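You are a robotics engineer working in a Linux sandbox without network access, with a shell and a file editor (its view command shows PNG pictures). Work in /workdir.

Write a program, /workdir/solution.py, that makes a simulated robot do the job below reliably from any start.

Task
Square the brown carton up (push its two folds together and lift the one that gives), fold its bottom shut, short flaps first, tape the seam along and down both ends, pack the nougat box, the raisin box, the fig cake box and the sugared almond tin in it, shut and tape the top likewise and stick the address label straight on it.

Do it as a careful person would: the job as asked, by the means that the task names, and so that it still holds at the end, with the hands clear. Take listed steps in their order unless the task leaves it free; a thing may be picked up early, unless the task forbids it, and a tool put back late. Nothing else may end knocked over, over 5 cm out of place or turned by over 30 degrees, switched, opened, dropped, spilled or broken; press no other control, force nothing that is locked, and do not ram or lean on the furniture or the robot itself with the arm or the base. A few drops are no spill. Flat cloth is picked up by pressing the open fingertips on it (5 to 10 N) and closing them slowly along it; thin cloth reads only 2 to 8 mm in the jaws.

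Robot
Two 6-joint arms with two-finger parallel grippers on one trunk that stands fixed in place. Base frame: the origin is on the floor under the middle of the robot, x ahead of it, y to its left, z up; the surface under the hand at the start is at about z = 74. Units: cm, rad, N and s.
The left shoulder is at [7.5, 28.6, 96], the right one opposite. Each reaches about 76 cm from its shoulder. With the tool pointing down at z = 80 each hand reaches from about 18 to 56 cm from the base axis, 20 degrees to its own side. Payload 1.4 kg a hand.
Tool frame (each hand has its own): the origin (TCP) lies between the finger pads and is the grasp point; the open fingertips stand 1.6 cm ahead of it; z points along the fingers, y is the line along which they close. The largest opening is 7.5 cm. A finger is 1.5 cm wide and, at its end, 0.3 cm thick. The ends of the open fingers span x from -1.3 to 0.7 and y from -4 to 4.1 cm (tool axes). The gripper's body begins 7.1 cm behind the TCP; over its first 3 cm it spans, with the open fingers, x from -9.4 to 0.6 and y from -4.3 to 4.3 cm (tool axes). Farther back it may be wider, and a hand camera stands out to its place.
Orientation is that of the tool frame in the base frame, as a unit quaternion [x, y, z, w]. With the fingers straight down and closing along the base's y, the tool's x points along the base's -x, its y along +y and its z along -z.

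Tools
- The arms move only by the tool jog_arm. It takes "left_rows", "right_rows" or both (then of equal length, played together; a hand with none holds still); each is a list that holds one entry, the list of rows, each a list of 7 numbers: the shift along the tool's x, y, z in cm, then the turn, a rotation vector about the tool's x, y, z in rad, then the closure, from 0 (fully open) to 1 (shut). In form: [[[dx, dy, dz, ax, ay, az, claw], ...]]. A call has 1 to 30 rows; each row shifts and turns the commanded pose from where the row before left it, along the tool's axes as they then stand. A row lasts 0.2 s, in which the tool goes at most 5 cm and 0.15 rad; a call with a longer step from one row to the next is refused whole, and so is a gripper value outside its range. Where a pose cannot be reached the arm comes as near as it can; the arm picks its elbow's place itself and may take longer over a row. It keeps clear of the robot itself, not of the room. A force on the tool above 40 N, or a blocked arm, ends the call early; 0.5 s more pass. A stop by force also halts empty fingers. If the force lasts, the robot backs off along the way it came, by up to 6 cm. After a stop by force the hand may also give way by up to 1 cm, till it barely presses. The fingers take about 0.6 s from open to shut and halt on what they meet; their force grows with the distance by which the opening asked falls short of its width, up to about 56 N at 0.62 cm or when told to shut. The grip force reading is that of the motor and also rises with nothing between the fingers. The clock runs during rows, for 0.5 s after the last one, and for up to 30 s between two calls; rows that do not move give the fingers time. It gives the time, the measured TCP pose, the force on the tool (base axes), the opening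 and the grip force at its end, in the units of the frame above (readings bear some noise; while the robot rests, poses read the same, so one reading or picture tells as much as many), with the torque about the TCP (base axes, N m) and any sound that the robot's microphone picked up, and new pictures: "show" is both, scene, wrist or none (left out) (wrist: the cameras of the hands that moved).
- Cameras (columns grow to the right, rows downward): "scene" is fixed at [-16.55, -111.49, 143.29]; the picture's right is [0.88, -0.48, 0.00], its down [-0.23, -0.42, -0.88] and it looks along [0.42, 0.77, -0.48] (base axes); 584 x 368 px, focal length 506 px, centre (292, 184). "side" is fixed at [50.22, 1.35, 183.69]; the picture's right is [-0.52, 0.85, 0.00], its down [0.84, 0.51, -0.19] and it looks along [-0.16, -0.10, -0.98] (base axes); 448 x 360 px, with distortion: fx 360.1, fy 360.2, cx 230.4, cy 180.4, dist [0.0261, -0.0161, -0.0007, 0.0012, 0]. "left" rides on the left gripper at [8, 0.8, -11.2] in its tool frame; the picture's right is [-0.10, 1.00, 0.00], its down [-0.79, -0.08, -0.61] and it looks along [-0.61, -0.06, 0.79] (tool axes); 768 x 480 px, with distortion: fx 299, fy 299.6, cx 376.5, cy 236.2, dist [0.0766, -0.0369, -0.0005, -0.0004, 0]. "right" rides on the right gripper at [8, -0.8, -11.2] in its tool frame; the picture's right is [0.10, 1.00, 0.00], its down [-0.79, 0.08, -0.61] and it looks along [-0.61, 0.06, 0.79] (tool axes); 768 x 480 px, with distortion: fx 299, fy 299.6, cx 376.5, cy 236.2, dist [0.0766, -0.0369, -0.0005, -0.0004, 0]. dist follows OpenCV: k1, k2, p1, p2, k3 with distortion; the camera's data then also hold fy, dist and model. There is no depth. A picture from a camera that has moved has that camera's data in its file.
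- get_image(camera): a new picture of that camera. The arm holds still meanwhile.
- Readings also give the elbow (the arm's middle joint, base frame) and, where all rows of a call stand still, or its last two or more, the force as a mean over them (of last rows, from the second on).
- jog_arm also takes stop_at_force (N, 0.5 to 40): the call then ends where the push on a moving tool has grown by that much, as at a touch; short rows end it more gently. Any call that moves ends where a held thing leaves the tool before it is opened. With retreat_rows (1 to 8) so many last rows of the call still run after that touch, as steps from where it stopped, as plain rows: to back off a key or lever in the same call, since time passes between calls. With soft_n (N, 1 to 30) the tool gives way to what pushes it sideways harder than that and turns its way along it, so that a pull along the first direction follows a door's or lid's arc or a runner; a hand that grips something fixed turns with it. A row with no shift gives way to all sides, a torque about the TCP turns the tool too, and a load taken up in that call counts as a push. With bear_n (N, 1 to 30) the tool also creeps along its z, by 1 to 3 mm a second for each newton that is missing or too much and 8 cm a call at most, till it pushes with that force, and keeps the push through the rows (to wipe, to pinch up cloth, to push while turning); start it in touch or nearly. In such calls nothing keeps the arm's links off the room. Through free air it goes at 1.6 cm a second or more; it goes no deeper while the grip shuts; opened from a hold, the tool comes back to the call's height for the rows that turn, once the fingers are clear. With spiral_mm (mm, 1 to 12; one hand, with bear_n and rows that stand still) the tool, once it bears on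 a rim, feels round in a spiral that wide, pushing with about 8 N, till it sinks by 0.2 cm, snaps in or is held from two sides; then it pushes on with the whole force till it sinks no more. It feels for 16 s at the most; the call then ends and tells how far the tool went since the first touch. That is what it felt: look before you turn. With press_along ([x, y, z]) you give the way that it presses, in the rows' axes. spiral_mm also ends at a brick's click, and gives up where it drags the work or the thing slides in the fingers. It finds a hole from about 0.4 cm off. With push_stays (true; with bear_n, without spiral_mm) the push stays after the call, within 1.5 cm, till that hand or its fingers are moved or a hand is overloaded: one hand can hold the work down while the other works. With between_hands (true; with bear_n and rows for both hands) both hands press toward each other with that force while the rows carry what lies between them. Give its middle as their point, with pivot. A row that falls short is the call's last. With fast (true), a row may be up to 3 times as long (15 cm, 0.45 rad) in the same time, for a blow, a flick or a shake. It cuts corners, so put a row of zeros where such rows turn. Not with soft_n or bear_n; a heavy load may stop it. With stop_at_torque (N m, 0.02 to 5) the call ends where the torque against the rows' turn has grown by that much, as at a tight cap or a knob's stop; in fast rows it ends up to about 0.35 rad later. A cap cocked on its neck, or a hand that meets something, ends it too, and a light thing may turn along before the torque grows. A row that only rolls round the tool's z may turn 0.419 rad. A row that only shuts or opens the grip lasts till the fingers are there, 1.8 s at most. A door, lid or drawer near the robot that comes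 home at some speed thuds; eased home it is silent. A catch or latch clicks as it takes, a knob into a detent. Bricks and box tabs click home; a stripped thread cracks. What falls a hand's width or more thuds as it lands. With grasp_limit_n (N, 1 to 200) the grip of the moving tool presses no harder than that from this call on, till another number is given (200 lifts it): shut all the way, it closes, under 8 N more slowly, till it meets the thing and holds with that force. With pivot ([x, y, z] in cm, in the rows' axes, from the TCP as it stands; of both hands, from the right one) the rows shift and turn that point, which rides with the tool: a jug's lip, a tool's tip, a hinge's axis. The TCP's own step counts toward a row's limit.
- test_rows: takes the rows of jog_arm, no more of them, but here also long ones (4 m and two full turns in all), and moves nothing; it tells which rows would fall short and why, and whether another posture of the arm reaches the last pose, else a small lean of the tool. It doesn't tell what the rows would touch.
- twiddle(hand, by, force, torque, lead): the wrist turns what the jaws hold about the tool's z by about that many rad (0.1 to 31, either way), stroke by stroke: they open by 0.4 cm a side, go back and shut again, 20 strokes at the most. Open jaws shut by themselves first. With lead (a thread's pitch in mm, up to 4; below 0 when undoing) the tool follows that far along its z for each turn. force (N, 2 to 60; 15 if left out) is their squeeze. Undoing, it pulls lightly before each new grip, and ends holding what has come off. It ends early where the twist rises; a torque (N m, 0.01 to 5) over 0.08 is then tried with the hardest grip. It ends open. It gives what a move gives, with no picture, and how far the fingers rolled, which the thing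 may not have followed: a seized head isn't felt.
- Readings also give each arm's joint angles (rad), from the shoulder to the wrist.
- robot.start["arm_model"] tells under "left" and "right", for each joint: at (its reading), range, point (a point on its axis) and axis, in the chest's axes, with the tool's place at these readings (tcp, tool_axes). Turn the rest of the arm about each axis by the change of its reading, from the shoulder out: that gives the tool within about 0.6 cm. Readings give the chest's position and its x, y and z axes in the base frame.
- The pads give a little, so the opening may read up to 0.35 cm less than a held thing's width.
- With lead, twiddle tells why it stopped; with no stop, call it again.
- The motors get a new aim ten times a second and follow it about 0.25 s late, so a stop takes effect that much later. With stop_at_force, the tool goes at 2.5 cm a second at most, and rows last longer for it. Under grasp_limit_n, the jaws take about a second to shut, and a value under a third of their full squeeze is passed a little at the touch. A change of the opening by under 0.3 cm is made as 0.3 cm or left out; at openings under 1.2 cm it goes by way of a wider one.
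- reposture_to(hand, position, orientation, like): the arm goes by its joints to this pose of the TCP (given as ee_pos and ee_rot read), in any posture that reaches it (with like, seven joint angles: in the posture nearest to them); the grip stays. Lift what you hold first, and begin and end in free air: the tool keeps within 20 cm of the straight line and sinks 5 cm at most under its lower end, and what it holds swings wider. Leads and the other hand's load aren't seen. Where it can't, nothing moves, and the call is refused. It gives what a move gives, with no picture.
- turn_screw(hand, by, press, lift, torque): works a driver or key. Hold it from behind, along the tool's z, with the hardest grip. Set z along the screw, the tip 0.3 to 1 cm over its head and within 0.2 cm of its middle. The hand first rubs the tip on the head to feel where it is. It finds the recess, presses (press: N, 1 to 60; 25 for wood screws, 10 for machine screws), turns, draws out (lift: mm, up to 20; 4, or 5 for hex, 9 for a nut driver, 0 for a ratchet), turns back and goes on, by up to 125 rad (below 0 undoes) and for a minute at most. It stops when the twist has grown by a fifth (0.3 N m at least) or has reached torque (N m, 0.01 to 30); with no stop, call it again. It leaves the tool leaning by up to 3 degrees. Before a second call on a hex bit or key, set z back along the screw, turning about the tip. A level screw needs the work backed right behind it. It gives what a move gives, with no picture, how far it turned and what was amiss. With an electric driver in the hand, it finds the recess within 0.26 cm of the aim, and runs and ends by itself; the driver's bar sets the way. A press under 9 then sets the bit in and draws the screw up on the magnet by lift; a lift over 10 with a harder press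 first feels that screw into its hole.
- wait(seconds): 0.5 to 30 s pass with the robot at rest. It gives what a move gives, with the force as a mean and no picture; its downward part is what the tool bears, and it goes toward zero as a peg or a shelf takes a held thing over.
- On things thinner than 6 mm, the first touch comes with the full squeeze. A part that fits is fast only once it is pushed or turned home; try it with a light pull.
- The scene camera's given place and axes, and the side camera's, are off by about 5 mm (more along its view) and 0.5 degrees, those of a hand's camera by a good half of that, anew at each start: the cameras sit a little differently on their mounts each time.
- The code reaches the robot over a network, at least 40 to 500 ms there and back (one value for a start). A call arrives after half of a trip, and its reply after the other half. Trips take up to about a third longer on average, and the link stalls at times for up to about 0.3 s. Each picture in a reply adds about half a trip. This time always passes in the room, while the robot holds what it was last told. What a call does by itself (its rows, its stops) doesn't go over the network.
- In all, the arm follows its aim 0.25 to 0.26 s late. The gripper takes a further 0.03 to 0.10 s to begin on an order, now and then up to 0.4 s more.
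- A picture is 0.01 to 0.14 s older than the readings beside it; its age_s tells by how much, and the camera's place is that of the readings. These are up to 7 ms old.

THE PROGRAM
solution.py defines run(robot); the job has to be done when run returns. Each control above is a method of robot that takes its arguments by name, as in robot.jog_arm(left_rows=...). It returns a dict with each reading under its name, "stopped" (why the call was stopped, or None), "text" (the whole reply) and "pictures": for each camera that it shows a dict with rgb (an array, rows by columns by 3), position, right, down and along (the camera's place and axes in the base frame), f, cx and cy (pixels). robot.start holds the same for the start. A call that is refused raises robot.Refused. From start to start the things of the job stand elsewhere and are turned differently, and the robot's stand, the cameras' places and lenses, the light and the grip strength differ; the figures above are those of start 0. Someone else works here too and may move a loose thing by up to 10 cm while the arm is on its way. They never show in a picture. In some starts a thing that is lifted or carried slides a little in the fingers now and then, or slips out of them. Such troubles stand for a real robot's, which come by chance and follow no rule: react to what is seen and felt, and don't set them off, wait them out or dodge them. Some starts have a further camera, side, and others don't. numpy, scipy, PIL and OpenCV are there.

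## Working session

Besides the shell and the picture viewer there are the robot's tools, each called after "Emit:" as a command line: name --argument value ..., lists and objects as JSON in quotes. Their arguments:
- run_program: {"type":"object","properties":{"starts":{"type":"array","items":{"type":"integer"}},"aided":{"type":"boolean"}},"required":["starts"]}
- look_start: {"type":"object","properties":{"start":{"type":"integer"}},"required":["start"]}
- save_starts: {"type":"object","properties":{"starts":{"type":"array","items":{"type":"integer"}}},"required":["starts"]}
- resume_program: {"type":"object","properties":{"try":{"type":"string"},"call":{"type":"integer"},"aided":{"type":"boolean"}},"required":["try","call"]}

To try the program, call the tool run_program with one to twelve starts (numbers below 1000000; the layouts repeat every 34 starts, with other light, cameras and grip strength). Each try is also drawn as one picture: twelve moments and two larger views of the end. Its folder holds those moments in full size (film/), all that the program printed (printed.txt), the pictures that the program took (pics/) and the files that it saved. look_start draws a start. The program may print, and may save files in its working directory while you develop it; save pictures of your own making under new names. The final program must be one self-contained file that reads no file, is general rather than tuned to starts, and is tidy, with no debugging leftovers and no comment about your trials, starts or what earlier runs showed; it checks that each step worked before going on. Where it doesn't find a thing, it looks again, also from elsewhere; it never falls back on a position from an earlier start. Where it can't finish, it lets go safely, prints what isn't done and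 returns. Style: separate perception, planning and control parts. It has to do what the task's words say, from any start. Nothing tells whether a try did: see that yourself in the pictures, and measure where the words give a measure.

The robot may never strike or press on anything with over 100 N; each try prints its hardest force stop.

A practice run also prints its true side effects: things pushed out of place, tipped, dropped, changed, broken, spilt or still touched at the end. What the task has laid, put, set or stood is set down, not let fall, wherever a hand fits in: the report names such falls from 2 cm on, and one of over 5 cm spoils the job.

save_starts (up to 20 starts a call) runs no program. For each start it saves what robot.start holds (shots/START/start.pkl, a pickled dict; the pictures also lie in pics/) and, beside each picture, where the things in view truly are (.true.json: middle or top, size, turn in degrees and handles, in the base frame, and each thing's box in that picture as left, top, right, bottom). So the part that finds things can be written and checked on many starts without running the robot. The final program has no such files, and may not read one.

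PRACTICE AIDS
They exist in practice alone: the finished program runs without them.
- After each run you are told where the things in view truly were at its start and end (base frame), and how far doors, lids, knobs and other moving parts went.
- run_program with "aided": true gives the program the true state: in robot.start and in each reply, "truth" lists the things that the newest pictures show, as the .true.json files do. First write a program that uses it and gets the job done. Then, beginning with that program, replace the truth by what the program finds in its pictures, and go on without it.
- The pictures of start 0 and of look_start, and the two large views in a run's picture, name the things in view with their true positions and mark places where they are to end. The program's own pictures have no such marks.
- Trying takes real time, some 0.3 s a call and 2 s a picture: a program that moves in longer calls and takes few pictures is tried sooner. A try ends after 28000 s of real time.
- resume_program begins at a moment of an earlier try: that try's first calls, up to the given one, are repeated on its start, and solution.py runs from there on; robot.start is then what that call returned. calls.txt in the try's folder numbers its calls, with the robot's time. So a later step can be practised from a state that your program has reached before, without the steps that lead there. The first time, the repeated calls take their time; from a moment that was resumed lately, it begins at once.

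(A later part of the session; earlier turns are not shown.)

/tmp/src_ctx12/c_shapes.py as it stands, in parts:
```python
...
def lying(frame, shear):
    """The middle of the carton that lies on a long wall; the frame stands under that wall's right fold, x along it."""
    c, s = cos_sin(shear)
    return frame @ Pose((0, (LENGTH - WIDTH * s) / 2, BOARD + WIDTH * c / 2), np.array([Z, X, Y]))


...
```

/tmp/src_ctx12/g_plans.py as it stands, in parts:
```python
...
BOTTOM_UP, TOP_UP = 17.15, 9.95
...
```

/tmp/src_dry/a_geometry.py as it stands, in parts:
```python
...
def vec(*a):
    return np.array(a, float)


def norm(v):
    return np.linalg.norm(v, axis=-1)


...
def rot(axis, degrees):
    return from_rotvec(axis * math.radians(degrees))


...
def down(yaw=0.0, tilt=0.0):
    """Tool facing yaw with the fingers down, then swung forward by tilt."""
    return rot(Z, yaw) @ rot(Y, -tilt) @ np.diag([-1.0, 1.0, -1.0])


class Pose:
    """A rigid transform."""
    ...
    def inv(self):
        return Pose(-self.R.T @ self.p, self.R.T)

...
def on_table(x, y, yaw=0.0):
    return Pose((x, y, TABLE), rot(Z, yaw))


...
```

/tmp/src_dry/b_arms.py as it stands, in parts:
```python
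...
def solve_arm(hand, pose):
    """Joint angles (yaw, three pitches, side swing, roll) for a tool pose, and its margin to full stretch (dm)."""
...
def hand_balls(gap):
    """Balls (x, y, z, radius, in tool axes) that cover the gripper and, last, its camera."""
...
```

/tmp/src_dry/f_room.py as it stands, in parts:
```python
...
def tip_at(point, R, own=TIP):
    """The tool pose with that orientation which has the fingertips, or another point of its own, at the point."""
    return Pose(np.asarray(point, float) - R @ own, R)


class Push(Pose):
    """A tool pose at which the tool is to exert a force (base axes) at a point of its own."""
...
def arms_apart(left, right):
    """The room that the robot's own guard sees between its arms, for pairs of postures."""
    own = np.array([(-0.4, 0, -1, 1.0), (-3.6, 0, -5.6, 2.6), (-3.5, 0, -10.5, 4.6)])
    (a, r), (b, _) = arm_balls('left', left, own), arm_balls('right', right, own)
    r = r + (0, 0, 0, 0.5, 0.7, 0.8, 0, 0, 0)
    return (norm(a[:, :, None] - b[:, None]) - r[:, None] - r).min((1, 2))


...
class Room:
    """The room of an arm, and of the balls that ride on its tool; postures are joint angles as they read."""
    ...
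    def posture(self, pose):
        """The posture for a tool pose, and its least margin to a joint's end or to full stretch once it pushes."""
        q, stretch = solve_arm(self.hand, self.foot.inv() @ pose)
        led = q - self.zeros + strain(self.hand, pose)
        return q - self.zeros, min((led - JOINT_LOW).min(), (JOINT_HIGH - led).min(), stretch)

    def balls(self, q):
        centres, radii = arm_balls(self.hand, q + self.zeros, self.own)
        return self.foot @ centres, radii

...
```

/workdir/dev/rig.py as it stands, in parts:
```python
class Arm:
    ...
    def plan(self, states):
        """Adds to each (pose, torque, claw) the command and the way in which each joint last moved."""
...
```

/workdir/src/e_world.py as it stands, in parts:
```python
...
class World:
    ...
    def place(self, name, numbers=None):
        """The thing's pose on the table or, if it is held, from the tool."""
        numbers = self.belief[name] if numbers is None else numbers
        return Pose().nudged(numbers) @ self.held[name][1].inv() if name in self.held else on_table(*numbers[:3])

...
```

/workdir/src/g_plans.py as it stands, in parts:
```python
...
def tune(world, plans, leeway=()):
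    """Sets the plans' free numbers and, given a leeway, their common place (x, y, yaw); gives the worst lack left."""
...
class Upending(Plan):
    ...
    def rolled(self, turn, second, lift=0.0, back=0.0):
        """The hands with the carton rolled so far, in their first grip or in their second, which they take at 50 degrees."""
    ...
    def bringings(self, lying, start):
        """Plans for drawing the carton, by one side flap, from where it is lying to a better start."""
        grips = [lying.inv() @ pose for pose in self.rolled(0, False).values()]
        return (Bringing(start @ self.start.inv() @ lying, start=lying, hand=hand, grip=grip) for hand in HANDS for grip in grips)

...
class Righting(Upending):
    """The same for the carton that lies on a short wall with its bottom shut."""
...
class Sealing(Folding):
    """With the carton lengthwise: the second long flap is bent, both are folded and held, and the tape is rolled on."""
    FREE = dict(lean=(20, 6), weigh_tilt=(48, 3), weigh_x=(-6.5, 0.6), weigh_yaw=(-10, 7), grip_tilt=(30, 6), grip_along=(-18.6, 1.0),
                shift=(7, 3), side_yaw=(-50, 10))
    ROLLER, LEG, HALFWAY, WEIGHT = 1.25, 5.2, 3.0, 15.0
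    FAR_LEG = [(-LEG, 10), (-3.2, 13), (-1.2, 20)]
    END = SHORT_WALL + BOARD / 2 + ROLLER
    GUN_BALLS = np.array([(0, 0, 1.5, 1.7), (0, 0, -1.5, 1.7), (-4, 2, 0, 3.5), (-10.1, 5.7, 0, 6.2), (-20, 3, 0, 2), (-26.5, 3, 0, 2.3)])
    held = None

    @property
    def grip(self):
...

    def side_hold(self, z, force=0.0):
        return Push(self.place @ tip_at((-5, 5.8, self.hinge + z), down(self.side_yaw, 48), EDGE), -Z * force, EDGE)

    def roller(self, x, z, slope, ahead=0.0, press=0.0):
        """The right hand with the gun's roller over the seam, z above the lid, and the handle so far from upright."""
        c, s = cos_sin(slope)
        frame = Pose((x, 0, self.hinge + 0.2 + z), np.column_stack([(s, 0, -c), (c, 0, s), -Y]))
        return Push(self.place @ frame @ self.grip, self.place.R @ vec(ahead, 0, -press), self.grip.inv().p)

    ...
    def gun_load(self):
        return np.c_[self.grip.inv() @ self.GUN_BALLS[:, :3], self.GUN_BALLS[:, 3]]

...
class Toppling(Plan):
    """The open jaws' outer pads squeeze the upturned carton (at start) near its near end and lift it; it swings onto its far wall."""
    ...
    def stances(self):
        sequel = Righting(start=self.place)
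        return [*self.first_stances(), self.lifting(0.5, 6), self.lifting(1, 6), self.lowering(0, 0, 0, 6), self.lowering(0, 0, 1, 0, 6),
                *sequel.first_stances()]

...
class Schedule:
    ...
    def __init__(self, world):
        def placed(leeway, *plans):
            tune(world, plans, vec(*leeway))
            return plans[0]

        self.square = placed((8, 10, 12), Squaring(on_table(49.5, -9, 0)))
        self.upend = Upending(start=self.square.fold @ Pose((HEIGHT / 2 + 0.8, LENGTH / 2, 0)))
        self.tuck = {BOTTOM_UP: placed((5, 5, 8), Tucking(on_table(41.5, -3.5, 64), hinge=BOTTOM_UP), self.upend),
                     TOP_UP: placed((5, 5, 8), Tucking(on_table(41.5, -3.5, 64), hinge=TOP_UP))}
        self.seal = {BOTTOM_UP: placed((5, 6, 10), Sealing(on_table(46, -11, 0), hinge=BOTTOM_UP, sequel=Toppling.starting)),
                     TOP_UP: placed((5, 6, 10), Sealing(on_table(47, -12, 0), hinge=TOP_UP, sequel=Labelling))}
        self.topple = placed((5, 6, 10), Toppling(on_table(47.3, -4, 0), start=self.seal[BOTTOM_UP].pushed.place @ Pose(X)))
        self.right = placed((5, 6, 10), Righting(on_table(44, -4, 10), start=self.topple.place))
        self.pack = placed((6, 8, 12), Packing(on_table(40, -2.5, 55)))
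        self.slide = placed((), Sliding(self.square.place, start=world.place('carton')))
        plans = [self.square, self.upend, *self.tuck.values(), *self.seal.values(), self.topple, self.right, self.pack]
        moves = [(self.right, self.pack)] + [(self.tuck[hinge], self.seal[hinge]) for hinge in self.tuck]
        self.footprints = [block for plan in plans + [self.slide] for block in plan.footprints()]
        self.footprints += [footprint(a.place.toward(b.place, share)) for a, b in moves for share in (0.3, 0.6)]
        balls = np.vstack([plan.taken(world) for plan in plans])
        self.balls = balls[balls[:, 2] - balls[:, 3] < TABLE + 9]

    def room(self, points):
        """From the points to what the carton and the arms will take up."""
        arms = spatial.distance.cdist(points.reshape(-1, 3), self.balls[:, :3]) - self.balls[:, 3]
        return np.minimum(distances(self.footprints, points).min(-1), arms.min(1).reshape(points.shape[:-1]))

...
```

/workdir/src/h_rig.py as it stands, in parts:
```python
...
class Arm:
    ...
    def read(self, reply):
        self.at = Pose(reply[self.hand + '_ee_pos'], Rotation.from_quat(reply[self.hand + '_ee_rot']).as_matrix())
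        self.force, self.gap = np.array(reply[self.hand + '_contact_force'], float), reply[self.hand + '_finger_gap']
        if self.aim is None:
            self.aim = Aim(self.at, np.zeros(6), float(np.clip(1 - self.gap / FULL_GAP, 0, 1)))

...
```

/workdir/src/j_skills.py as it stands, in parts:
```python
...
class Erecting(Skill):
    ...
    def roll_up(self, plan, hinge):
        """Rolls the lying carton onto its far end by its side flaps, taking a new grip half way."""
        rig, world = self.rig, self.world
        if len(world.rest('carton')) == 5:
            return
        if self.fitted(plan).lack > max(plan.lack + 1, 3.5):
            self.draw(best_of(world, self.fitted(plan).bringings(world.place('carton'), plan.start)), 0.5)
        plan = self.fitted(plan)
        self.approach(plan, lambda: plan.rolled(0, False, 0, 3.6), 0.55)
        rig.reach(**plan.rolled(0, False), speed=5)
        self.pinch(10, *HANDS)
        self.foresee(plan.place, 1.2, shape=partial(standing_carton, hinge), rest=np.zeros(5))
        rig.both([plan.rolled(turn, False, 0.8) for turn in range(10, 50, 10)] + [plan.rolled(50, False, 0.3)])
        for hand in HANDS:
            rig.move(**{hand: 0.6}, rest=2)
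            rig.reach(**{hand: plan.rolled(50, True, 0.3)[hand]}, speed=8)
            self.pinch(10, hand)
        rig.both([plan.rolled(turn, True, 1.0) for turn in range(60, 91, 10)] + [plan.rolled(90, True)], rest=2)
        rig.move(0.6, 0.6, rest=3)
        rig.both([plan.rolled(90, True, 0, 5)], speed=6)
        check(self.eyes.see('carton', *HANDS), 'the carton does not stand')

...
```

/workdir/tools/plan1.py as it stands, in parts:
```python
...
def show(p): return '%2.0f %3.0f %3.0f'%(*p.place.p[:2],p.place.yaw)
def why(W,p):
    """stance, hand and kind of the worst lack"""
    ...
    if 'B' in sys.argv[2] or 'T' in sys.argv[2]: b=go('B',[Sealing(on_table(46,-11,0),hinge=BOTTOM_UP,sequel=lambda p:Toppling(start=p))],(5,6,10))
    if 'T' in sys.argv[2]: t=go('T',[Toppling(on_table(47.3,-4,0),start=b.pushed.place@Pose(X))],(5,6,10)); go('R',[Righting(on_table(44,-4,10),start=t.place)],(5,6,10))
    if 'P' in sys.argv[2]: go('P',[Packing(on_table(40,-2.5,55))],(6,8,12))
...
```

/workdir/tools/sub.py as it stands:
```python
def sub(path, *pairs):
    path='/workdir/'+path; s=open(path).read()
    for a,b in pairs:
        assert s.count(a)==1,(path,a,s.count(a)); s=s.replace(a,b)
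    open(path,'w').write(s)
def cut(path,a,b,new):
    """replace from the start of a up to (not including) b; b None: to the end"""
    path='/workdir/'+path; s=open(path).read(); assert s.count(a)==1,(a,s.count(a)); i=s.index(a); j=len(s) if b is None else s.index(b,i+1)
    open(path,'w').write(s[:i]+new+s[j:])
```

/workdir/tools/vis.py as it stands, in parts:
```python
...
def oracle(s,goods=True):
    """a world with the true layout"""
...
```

```bash
cd /workdir; python3 - <<'E'
exec(open('/workdir/tools/sub.py').read())
cut('src/g_plans.py',"    def side_hold(self","    def roller(self",'''    def side_hold(self, z, force=0.0):
        """The left fingertips' outer side, which grips well, on the lid beside the tape; it also pulls against the roller."""
        R, own = rot(Z, self.side_yaw) @ rot(Y, -self.side_lean) @ down(-90), vec(-0.25, -0.3, 1.6)
        return Push(self.place @ tip_at((-4.5, 4.4, self.hinge + z), R, own), self.place.R @ vec(-0.2, 0, -1) * force, own)

''')
sub('src/g_plans.py',("shift=(7, 3), side_yaw=(-50, 10))","shift=(7, 3), side_yaw=(-55, 10), side_lean=(40, 6))"),
 ("        sequel = Righting(start=self.place)\n","        sequel = Righting(start=self.place @ Pose(X * -2.8))\n"),
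 ("Toppling(on_table(47.3, -4, 0)","Toppling(on_table(51, -4, 0)"),
 ("""        grips = [lying.inv() @ pose for pose in self.rolled(0, False).values()]
""","""        grips = [lying.inv() @ self.mouth @ tip_at((0, side * self.HALF, self.GRIP), down(0, tilt)) for tilt in (62, 70) for side in (1, -1)]
"""))
sub('src/j_skills.py',("max(plan.lack + 1, 3.5)","max(plan.lack + 1, 4.5)"))
sub('tools/plan1.py',("Toppling(on_table(47.3,-4,0)","Toppling(on_table(51,-4,0)"))
E
cat > /tmp/t.py <<'E'
__name__='x'
exec(open('/workdir/tools/plan1.py').read())
W=oracle(4)
for hinge,x,sq in ((BOTTOM_UP,46,Toppling.starting),(TOP_UP,47,Labelling)):
    p=Sealing(on_table(x,-11,0),hinge=hinge,sequel=sq); tune(W,[p],vec(5,6,10)); print(show(p),'%.1f'%p.lack,why(W,p),{k:round(float(getattr(p,k)),1) for k in p.FREE})
    q=p.pushed; room=Room(W,'left',hand_balls(0)); G=p.gun_load()
    for z in (0.2,4):
      c,r=room.balls(room.posture(q.side_hold(z))[0])
      for at in ((-q.END-1,-2,55),(-q.END,-5.2,55),(-q.END,-5.2,30),(-q.END-3.8,2,35)):
        g=q.roller(*at)@G[:,:3]; print('  ',z,at,'%.1f'%(norm(c[0][:,None]-g)-r[:,None]-G[:,3]).min(), 'apart %.1f'%arms_apart(room.posture(q.side_hold(z))[0],solve_arm('right',q.roller(*at))[0])[0])
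E
python3 /tmp/t.py; python3 tools/plan1.py "[4,8,10,16,20,26]" BTRb
```

```text
44 -12  -2 0.2  {'lean': 20.0, 'weigh_tilt': 48.0, 'weigh_x': -6.5, 'weigh_yaw': -10.0, 'grip_tilt': 28.9, 'grip_along': -18.5, 'shift': 8.3, 'side_yaw': -55.0, 'side_lean': 40.0}
   0.2 (-13.600000000000001, -2, 55) -1.3 apart 11.9
   0.2 (-12.600000000000001, -5.2, 55) -2.1 apart 11.7
   0.2 (-12.600000000000001, -5.2, 30) -4.4 apart 6.8
   0.2 (-16.400000000000002, 2, 35) -1.1 apart 9.4
   4 (-13.600000000000001, -2, 55) -1.4 apart 12.6
   4 (-12.600000000000001, -5.2, 55) -0.8 apart 12.5
   4 (-12.600000000000001, -5.2, 30) -2.4 apart 6.5
   4 (-16.400000000000002, 2, 35) -2.4 apart 9.9
47 -13  -4 1.4  {'lean': 20.0, 'weigh_tilt': 48.0, 'weigh_x': -6.5, 'weigh_yaw': -10.0, 'grip_tilt': 33.1, 'grip_along': -18.7, 'shift': 10.7, 'side_yaw': -55.0, 'side_lean': 40.0}
   0.2 (-13.600000000000001, -2, 55) -1.3 apart 12.0
   0.2 (-12.600000000000001, -5.2, 55) -2.1 apart 11.9
   0.2 (-12.600000000000001, -5.2, 30) -4.4 apart 7.0
   0.2 (-16.400000000000002, 2, 35) -1.1 apart 9.0
   4 (-13.600000000000001, -2, 55) -1.4 apart 12.8
   4 (-12.600000000000001, -5.2, 55) -0.8 apart 12.6
   4 (-12.600000000000001, -5.2, 30) -2.4 apart 6.5
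   4 (-16.400000000000002, 2, 35) -2.4 apart 9.6
 4 |B 44 -12  -2 w0.2  |T 52  -3   1 w0.1  |R 44  -4  10 w0.0  |b 47 -13  -4 w1.4  12s
 8 |B 44 -12  -2 w0.2  |T 52  -3   1 w0.1  |R 44  -4  10 w0.0  |b 47 -12  -3 w1.6 14rJ2 13s
10 |B 42 -11   2 w0.6  |T 51  -4  -1 w3.8 6rT2,edge:4 |R 44  -5  10 w0.0  |b 47 -21  -9 w2.5 0rJ2,15rJ2,edge:2 14s
16 |B 44 -13  -3 w0.2  |T 52 -14   7 w0.3  |R 38 -10  10 w0.3  |b 47 -13  -3 w2.0 14rJ2 16s
20 |B 40  -4  10 w0.8  |T 51  -0   0 w0.1  |R 44  -3  10 w0.0  |b 45  -3   7 w3.3 1rT3,2rT2,7rJ3,13rJ2,14rJ2 13s
26 |B 44 -12  -1 w0.2  |T 51  -3   1 w0.2  |R 44  -4  10 w0.0  |b 47  -9  -0 w2.1 14rJ2 11s
```

```bash
cd /workdir && ls && wc -l src/*.py && cat /tmp/t.py
```

```text
dev
pics
runs
shots
solution.py
src
start0
tools
view
   158 src/a_geometry.py
    98 src/b_arms.py
    84 src/c_shapes.py
   252 src/d_vision.py
   287 src/e_world.py
   143 src/f_room.py
   725 src/g_plans.py
   261 src/h_rig.py
    65 src/i_eyes.py
   565 src/j_skills.py
    61 src/k_job.py
  2699 total
__name__='x'
exec(open('/workdir/tools/plan1.py').read())
W=oracle(4)
for hinge,x,sq in ((BOTTOM_UP,46,Toppling.starting),(TOP_UP,47,Labelling)):
    p=Sealing(on_table(x,-11,0),hinge=hinge,sequel=sq); tune(W,[p],vec(5,6,10)); print(show(p),'%.1f'%p.lack,why(W,p),{k:round(float(getattr(p,k)),1) for k in p.FREE})
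    q=p.pushed; room=Room(W,'left',hand_balls(0)); G=p.gun_load()
    for z in (0.2,4):
      c,r=room.balls(room.posture(q.side_hold(z))[0])
      for at in ((-q.END-1,-2,55),(-q.END,-5.2,55),(-q.END,-5.2,30),(-q.END-3.8,2,35)):
        g=q.roller(*at)@G[:,:3]; print('  ',z,at,'%.1f'%(norm(c[0][:,None]-g)-r[:,None]-G[:,3]).min(), 'apart %.1f'%arms_apart(room.posture(q.side_hold(z))[0],solve_arm('right',q.roller(*at))[0])[0])
```

```bash
cd /workdir && cat src/a_*.py src/b_*.py src/c_*.py
```

```text
"""Squares a flat carton up, folds and tapes its bottom, packs four goods in it, shuts and tapes it and labels it."""
import contextlib
import copy
import itertools
import math
from functools import partial

import cv2
import numpy as np
from scipy import ndimage, optimize, spatial
from scipy.spatial.transform import Rotation

# ======================================================================================================================
# Geometry (cm; degrees, save for joint angles and rotation vectors)
# ======================================================================================================================
X, Y, Z = np.eye(3)
TABLE = 74.0
HANDS = ('left', 'right')


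def vec(*a):
    return np.array(a, float)


def norm(v):
    return np.linalg.norm(v, axis=-1)


def unit(v):
    v = np.asarray(v, float)
    return v / np.maximum(norm(v), 1e-9)[..., None]


def cos_sin(degrees):
    return math.cos(math.radians(degrees)), math.sin(math.radians(degrees))


def from_rotvec(v):
    return cv2.Rodrigues(np.array(v, float))[0]


def rotvec(R):
    return Rotation.from_matrix(R).as_rotvec()


def rot(axis, degrees):
    return from_rotvec(axis * math.radians(degrees))


def wrap(degrees, period=360.0):
    return (degrees + period / 2) % period - period / 2


def heading(v):
    return math.degrees(math.atan2(v[1], v[0]))


def ramp(v, low, high):
    return np.clip((v - low) / (high - low), 0, 1)


def aim(z, x_hint):
    """Orientation with the given z axis and its x axis as near to the hint as can be."""
    z = unit(z)
    x = unit(x_hint - z * (x_hint @ z))
    return np.column_stack([x, np.cross(z, x), z])


def down(yaw=0.0, tilt=0.0):
    """Tool facing yaw with the fingers down, then swung forward by tilt."""
    return rot(Z, yaw) @ rot(Y, -tilt) @ np.diag([-1.0, 1.0, -1.0])


class Pose:
    """A rigid transform."""

    def __init__(self, p=(0, 0, 0), R=None):
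        self.p = np.array(p, float)
        self.R = np.eye(3) if R is None else R

    def __matmul__(self, other):
        if isinstance(other, Pose):
            return Pose(self.R @ other.p + self.p, self.R @ other.R)
        return np.asarray(other, float) @ self.R.T + self.p

    @property
    def yaw(self):
        return heading(self.R[:, 0])

    def inv(self):
        return Pose(-self.R.T @ self.p, self.R.T)

    def shifted(self, d):
        return Pose(self.p + d, self.R)

    def ahead(self, distance):
        return self.shifted(self.R[:, 2] * distance)

    def spun(self, degrees):
        """Turned about its own z axis."""
        return Pose(self.p, self.R @ rot(Z, degrees))

    def nudged(self, v):
        """Shifted by v[:3] and turned about its origin by the rotation vector v[3:], both in the outer axes."""
        return Pose(self.p + v[:3], from_rotvec(v[3:]) @ self.R)

    def toward(self, other, t):
        return Pose(self.p + (other.p - self.p) * t, self.R @ from_rotvec(rotvec(self.R.T @ other.R) * t))

    def gap(self, other):
        """Distance (cm) and angle (rad) to another pose."""
        return norm(other.p - self.p), norm(rotvec(self.R.T @ other.R))


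def on_table(x, y, yaw=0.0):
    return Pose((x, y, TABLE), rot(Z, yaw))


def unit_prism(sides):
    """Face normals and offsets of a box or drum that spans -1 to 1, and its edges: their ends and their two faces."""
    turn = np.arange(sides) * 2 * math.pi / sides
    reach = math.sqrt(2) if sides == 4 else 1.0
    corners = reach * np.c_[np.cos(turn - math.pi / sides), np.sin(turn - math.pi / sides), 0 * turn]
    normals = np.r_[np.c_[np.cos(turn), np.sin(turn), 0 * turn], [Z, -Z]]
    ends, faces = [], []
    for i, (a, b) in enumerate(zip(corners, np.roll(corners, -1, 0))):
        ends += [(a + Z, b + Z), (a - Z, b - Z), (b - Z, b + Z)]
        faces += [(i, sides), (i, sides + 1), (i, (i + 1) % sides)]
    return normals, np.r_[np.full(sides, reach * math.cos(math.pi / sides)), 1, 1], np.array(ends), np.array(faces)


BOX, DRUM = unit_prism(4), unit_prism(16)


class Block:
    """A box or an upright drum, with the name of its colour if it is to be looked for."""

    def __init__(self, pose, size, paint=None, form=BOX):
        self.pose, self.half, self.paint, self.form = pose, np.array(size, float) / 2, paint, form

    def moved(self, by):
        return Block(by @ self.pose, 2 * self.half, self.paint, self.form)

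    def local(self, points):
        return (points - self.pose.p) @ self.pose.R

    def distance(self, points):
        d = abs(self.local(points)) - self.half
        return norm(np.maximum(d, 0)) + np.minimum(d.max(-1), 0)

    def entry(self, eye, points):
        """Where the rays from the eye through the points enter it, as a share of the way to them; inf if they miss."""
        normals, offsets = self.form[:2]
        start = self.local(eye) / self.half
        closing = (self.local(points) / self.half - start) @ normals.T
        share = (offsets - normals @ start) / np.where(abs(closing) < 1e-9, 1e-9, closing)
        enter, leave = np.where(closing < -1e-9, share, 0).max(1), np.where(closing < -1e-9, np.inf, share).min(1)
        return np.where(enter < leave, enter, np.inf)


# ======================================================================================================================
# The arms' build
# ======================================================================================================================
ARM_BASE = {'left': vec(6, 30, 96), 'right': vec(6, -30, 96)}
UPPER_ARM, FOREARM, FOREARM_BEND = 26.4, math.hypot(24.5, 6.0), math.atan2(6.0, 24.5)
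JOINT_LOW = vec(-2.58, -1.53, 0.04, -1.53, -1.53, -2.05)
JOINT_HIGH = vec(2.58, 2.05, 3.05, 1.53, 1.53, 2.05)
JOINT_STIFFNESS = vec(80, 80, 80, 10, 10, 10) * 100
WRIST = vec(-4.4, 0, -16.63)
TIP = vec(-0.25, 0, 1.6)
FULL_GAP = 7.5


def solve_arm(hand, pose):
    """Joint angles (yaw, three pitches, side swing, roll) for a tool pose, and its margin to full stretch (dm)."""
    base = ARM_BASE[hand]
    wrist = pose @ WRIST
    yaw = math.atan2(wrist[1] - base[1], wrist[0] - base[0])
    c, s = math.cos(yaw), math.sin(yaw)
    M = np.array([[c, s, 0], [-s, c, 0], [0, 0, 1]]) @ pose.R * (-1, 1, -1)
    pitch, roll = math.atan2(M[0, 2], M[2, 2]), math.atan2(M[1, 0], M[1, 1])
    swing = -math.asin(min(max(M[1, 2], -1), 1))
    r = math.hypot(*(wrist - base)[:2]) - 2 + 7.4 * math.sin(pitch)
    h = wrist[2] - base[2] + 7.4 * math.cos(pitch)
    span = math.hypot(r, h)
    bend = math.acos(min(max((span ** 2 - UPPER_ARM ** 2 - FOREARM ** 2) / (2 * UPPER_ARM * FOREARM), -1), 1))
    lean = math.atan2(r, h) - math.atan2(FOREARM * math.sin(bend), UPPER_ARM + FOREARM * math.cos(bend))
    elbow = bend + FOREARM_BEND
    q = vec(yaw, lean, elbow, (pitch - lean - elbow + 2 * math.pi) % (2 * math.pi) - math.pi, swing, roll)
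    return q, (UPPER_ARM + FOREARM - span) / 10


def joint_axes(hand, q):
    """Axes of the six joints, a point on each, and the tool's pose."""
    R = from_rotvec(Z * q[0])
    side, out = R[:, 1], R[:, 0]
    shoulder = ARM_BASE[hand] + 2 * out
    elbow = shoulder + UPPER_ARM * (out * math.sin(q[1]) + Z * math.cos(q[1]))
    a = q[1] + q[2] - FOREARM_BEND
    joint4 = elbow + FOREARM * (out * math.sin(a) + Z * math.cos(a))
    R = R @ from_rotvec(Y * (q[1] + q[2] + q[3] - math.pi))
    wrist, swing_axis = joint4 - 7.4 * R[:, 2], R[:, 0]
    R = R @ from_rotvec(X * q[4]) @ from_rotvec(Z * q[5])
    return (np.array([Z, side, side, side, swing_axis, R[:, 2]]),
            np.array([ARM_BASE[hand], shoulder, elbow, joint4, wrist, wrist]), Pose(wrist, R * (-1, 1, -1)) @ Pose(-WRIST))


def tool_pose(hand, q):
    return joint_axes(hand, q)[2]


def turns(axis, angles):
    """Rotation matrices about a base axis (0, 1 or 2) for many angles."""
    i, j = (axis + 1) % 3, (axis + 2) % 3
    R = np.zeros((len(angles), 3, 3))
    R[:, axis, axis], R[:, i, i], R[:, j, j] = 1, np.cos(angles), np.cos(angles)
    R[:, j, i], R[:, i, j] = np.sin(angles), -np.sin(angles)
    return R


def hand_balls(gap):
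    """Balls (x, y, z, radius, in tool axes) that cover the gripper and, last, its camera."""
    finger = [(-0.25, 0.15, 1.1, 0.6), (-0.4, 0.3, -0.3, 0.9), (-2, 0.3, -0.6, 0.7), (-0.6, 0.6, -2.6, 1.1),
              (-3.6, 0.6, -2.6, 1.0), (-0.7, 1.0, -5.2, 1.3), (-3.5, 1.0, -5.2, 1.3), (-6, 0.9, -4.7, 1.2), (-8.4, 1.0, -6, 1.2)]
    body = [(x, y, -8.3, 1.7) for x in (-0.9, -4.4, -7.9) for y in (-2.9, 0, 2.9)]
    rest = [(-4.4, 0, -12, 3.1), (0.5, 0, -12.3, 1.2), (4.2, 0, -12.3, 1.2), (8.4, 0, -12, 2.1)]
    fingers = [(x, side * (y + gap / 2), z, r) for x, y, z, r in finger for side in (1, -1)]
    return np.array([(-4.4, 0, -10, 3.0)] + fingers + body + rest, float)


def arm_balls(hand, q, own):
    """Centres (n, m, 3) and radii (m) of balls that cover what rides on the tool and the arm, for n postures."""
    q = np.atleast_2d(q)
    R = turns(2, q[:, 0])
    out = R[:, :, 0]
    way = lambda a: out * np.sin(a)[:, None] + Z * np.cos(a)[:, None]
    elbow = ARM_BASE[hand] + 2 * out + UPPER_ARM * way(q[:, 1])
    joint4 = elbow + FOREARM * way(q[:, 1] + q[:, 2] - FOREARM_BEND)
    R = R @ turns(1, q[:, 1:4].sum(1) - math.pi)
    wrist = joint4 - 7.4 * R[:, :, 2]
    links = [wrist, wrist + 5.6 * R[:, :, 0], joint4, 0.7 * joint4 + 0.3 * elbow, 0.4 * joint4 + 0.6 * elbow, elbow]
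    R = R @ turns(0, q[:, 4]) @ turns(2, q[:, 5]) * (-1, 1, -1)
    tool = wrist[:, None] + (own[:, :3] - WRIST) @ R.transpose(0, 2, 1)
    return np.concatenate([tool, np.stack(links, 1)], 1), np.r_[own[:, 3], 4.2, 4.2, 5.2, 3.6, 3.8, 5.0]


def arm_blocks(hand, tool, gap):
    """Blocks that cover an arm, for what it hides in a picture."""
    _, shoulder, elbow, joint4, wrist, _ = joint_axes(hand, solve_arm(hand, tool)[0])[1]
    links = [(ARM_BASE[hand] - 10 * Z, shoulder, 9), (shoulder, elbow, 9), (elbow, joint4, 9), (joint4, wrist, 9),
             (wrist, tool @ vec(-4.4, 0, -11), 7)]
    blocks = [Block(Pose((a + b) / 2, aim(b - a, X + 0.1 * Y)), (d, d, norm(b - a) + 6), form=DRUM) for a, b, d in links]
    parts = [((-4.4, 0, -8.2), (10.4, 10.4, 3.2))]
    for x, z, wide, thick, long in ((-0.6, 0.4, 2.4, 0.9, 2.6), (-1.6, -2, 4.4, 1.7, 2.4), (-3.8, -5, 9, 2.7, 3.8)):
        parts += [((x, side * (gap + thick - 0.1) / 2, z), (wide, thick, long)) for side in (1, -1)]
    return blocks + [Block(tool @ Pose(at), size) for at, size in parts]


# ======================================================================================================================
# The things' shapes
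# ======================================================================================================================
LENGTH, WIDTH, HEIGHT, FLAP, BOARD = 22.0, 15.0, 9.6, 7.5, 0.35
HINGE_DROP = 0.4
TIN = 'sugared almond tin'
GOODS = {'nougat box': ((13.0, 5.2, 2.4), 'red'), 'fig cake box': ((8.0, 5.0, 3.0), 'green'),
         'raisin box': ((8.5, 5.0, 3.6), 'purple'), TIN: ((5.2, 5.2, 5.8), 'tin')}
LABEL, FEEDER_HEIGHT = (11.4, 7.6), 7.5
BOTTOM_UP, TOP_UP = 17.15, 9.95
LONG_WALL, SHORT_WALL = (WIDTH + BOARD) / 2, (LENGTH + BOARD) / 2
GUN_ROLLER, HANDLE_Y, HANDLE_WIDTH = Pose((10.1, -5.7, 2.9)), 3.05, 2.2


def rim(blocks):
    """Points along the blocks' edges."""
    t = np.linspace(0, 1, 6)[:, None, None]
    return np.vstack([b.pose @ ((b.form[2][:, 0] * t + b.form[2][:, 1] * (1 - t)) * b.half).reshape(-1, 3) for b in blocks])


def carton_blocks(middle, shear=0.0, upper=(0, 0, 0, 0), lower=(0, 0, 0, 0)):
    """Walls and flaps about the carton's middle (x along it); flaps at +x, +y, -x and -y, their angles inward."""
    c, s = cos_sin(shear)
    blocks = []
    for i in range(4):
        long = i % 2
        spine = Pose(vec(-s, c, 0) * WIDTH / 2, rot(Z, 90)) if long else Pose(X * LENGTH / 2, rot(Z, shear))
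        wall = middle.spun(180 * (i // 2)) @ spine @ Pose(X * BOARD / 2)
        span, height = (LENGTH, HEIGHT) if long else (WIDTH, HEIGHT - 2 * HINGE_DROP)
        blocks.append(Block(wall, (BOARD, span, height), 'brown'))
        for side, angles in ((1, upper), (-1, lower)):
            hinge = wall @ Pose(Z * side * height / 2, rot(Y, -side * angles[i]))
            blocks.append(Block(hinge @ Pose(Z * side * FLAP / 2), (BOARD, span - (0 if long else 1.0), FLAP), 'brown'))
    return blocks


def lying_carton(place, shear=88.0):
    """The carton on a long wall, x along its folds; the place is the middle of the flat one."""
    c, s = cos_sin(shear)
    return carton_blocks(place @ Pose((0, (WIDTH - WIDTH * s) / 2, BOARD + WIDTH * c / 2), np.array([Z, X, Y])), shear)


def standing_carton(hinge, place, shear, *flaps):
    """The carton with its upper flaps' hinges at that height: on its open top flaps, or on its shut bottom."""
    return carton_blocks(place @ Pose(Z * (hinge - HEIGHT / 2)), shear, flaps, [90 * (hinge == TOP_UP)] * 4)


def toppled_carton(place):
    """The carton on a short wall, with its shut bottom toward +x."""
    return carton_blocks(place @ Pose(Z * (SHORT_WALL + BOARD / 2), rot(Y, -90)), lower=[90] * 4)


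def goods_blocks(name, foot):
    size, paint = GOODS[name]
    return [Block(foot @ Pose(Z * size[2] / 2), size, paint, DRUM if paint == 'tin' else BOX)]


def label_blocks(height, foot):
    return [Block(foot @ Pose(Z * height), (*LABEL, 0.02), 'white')]


def feeder_blocks(foot):
    """The feeder with its label, from the table under the label's middle; the label comes out along -x."""
    return [*label_blocks(FEEDER_HEIGHT, foot), Block(foot @ Pose((2.95, 0, 3.8)), (10.9, 11.7, 7.1), 'dark')]


def gun_blocks(foot):
    """The tape gun, from the table under its reel: x from the handle to the roller, y to the blade's side."""
    reel, roller = foot @ Pose(Z * GUN_ROLLER.p[2]), foot @ GUN_ROLLER
    return [Block(reel, (10.4, 10.4, 4.8), 'reel', DRUM), Block(reel @ Pose(Z * 2.5), (7.15, 7.15, 0.3), 'red', DRUM),
            Block(roller @ Pose((-22.4, HANDLE_Y, 0)), (12.8, 1.95, 2.75), 'red'), Block(roller @ Pose((-0.6, 0.8, 0)), (3.6, 4.2, 5.4))]


def table_blocks(corner):
    """The table's top from its near left corner on, with covers on its far and right sides, which are not looked for."""
    return [Block(corner @ Pose((22, -52, -0.2)), (44, 104, 0.4), 'wood'),
            Block(corner @ Pose((44, -52, -0.2)), (2, 106, 0.9)), Block(corner @ Pose((22, -104, -0.2)), (46, 2, 0.9))]


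def poster_blocks(foot):
    """The instruction board, from the middle of its lower edge."""
    return [Block(foot @ Pose(R=rot(Y, -60.8)) @ Pose((15.1, 0, -0.1)), (30.2, 42.3, 0.3), 'paper')]
```

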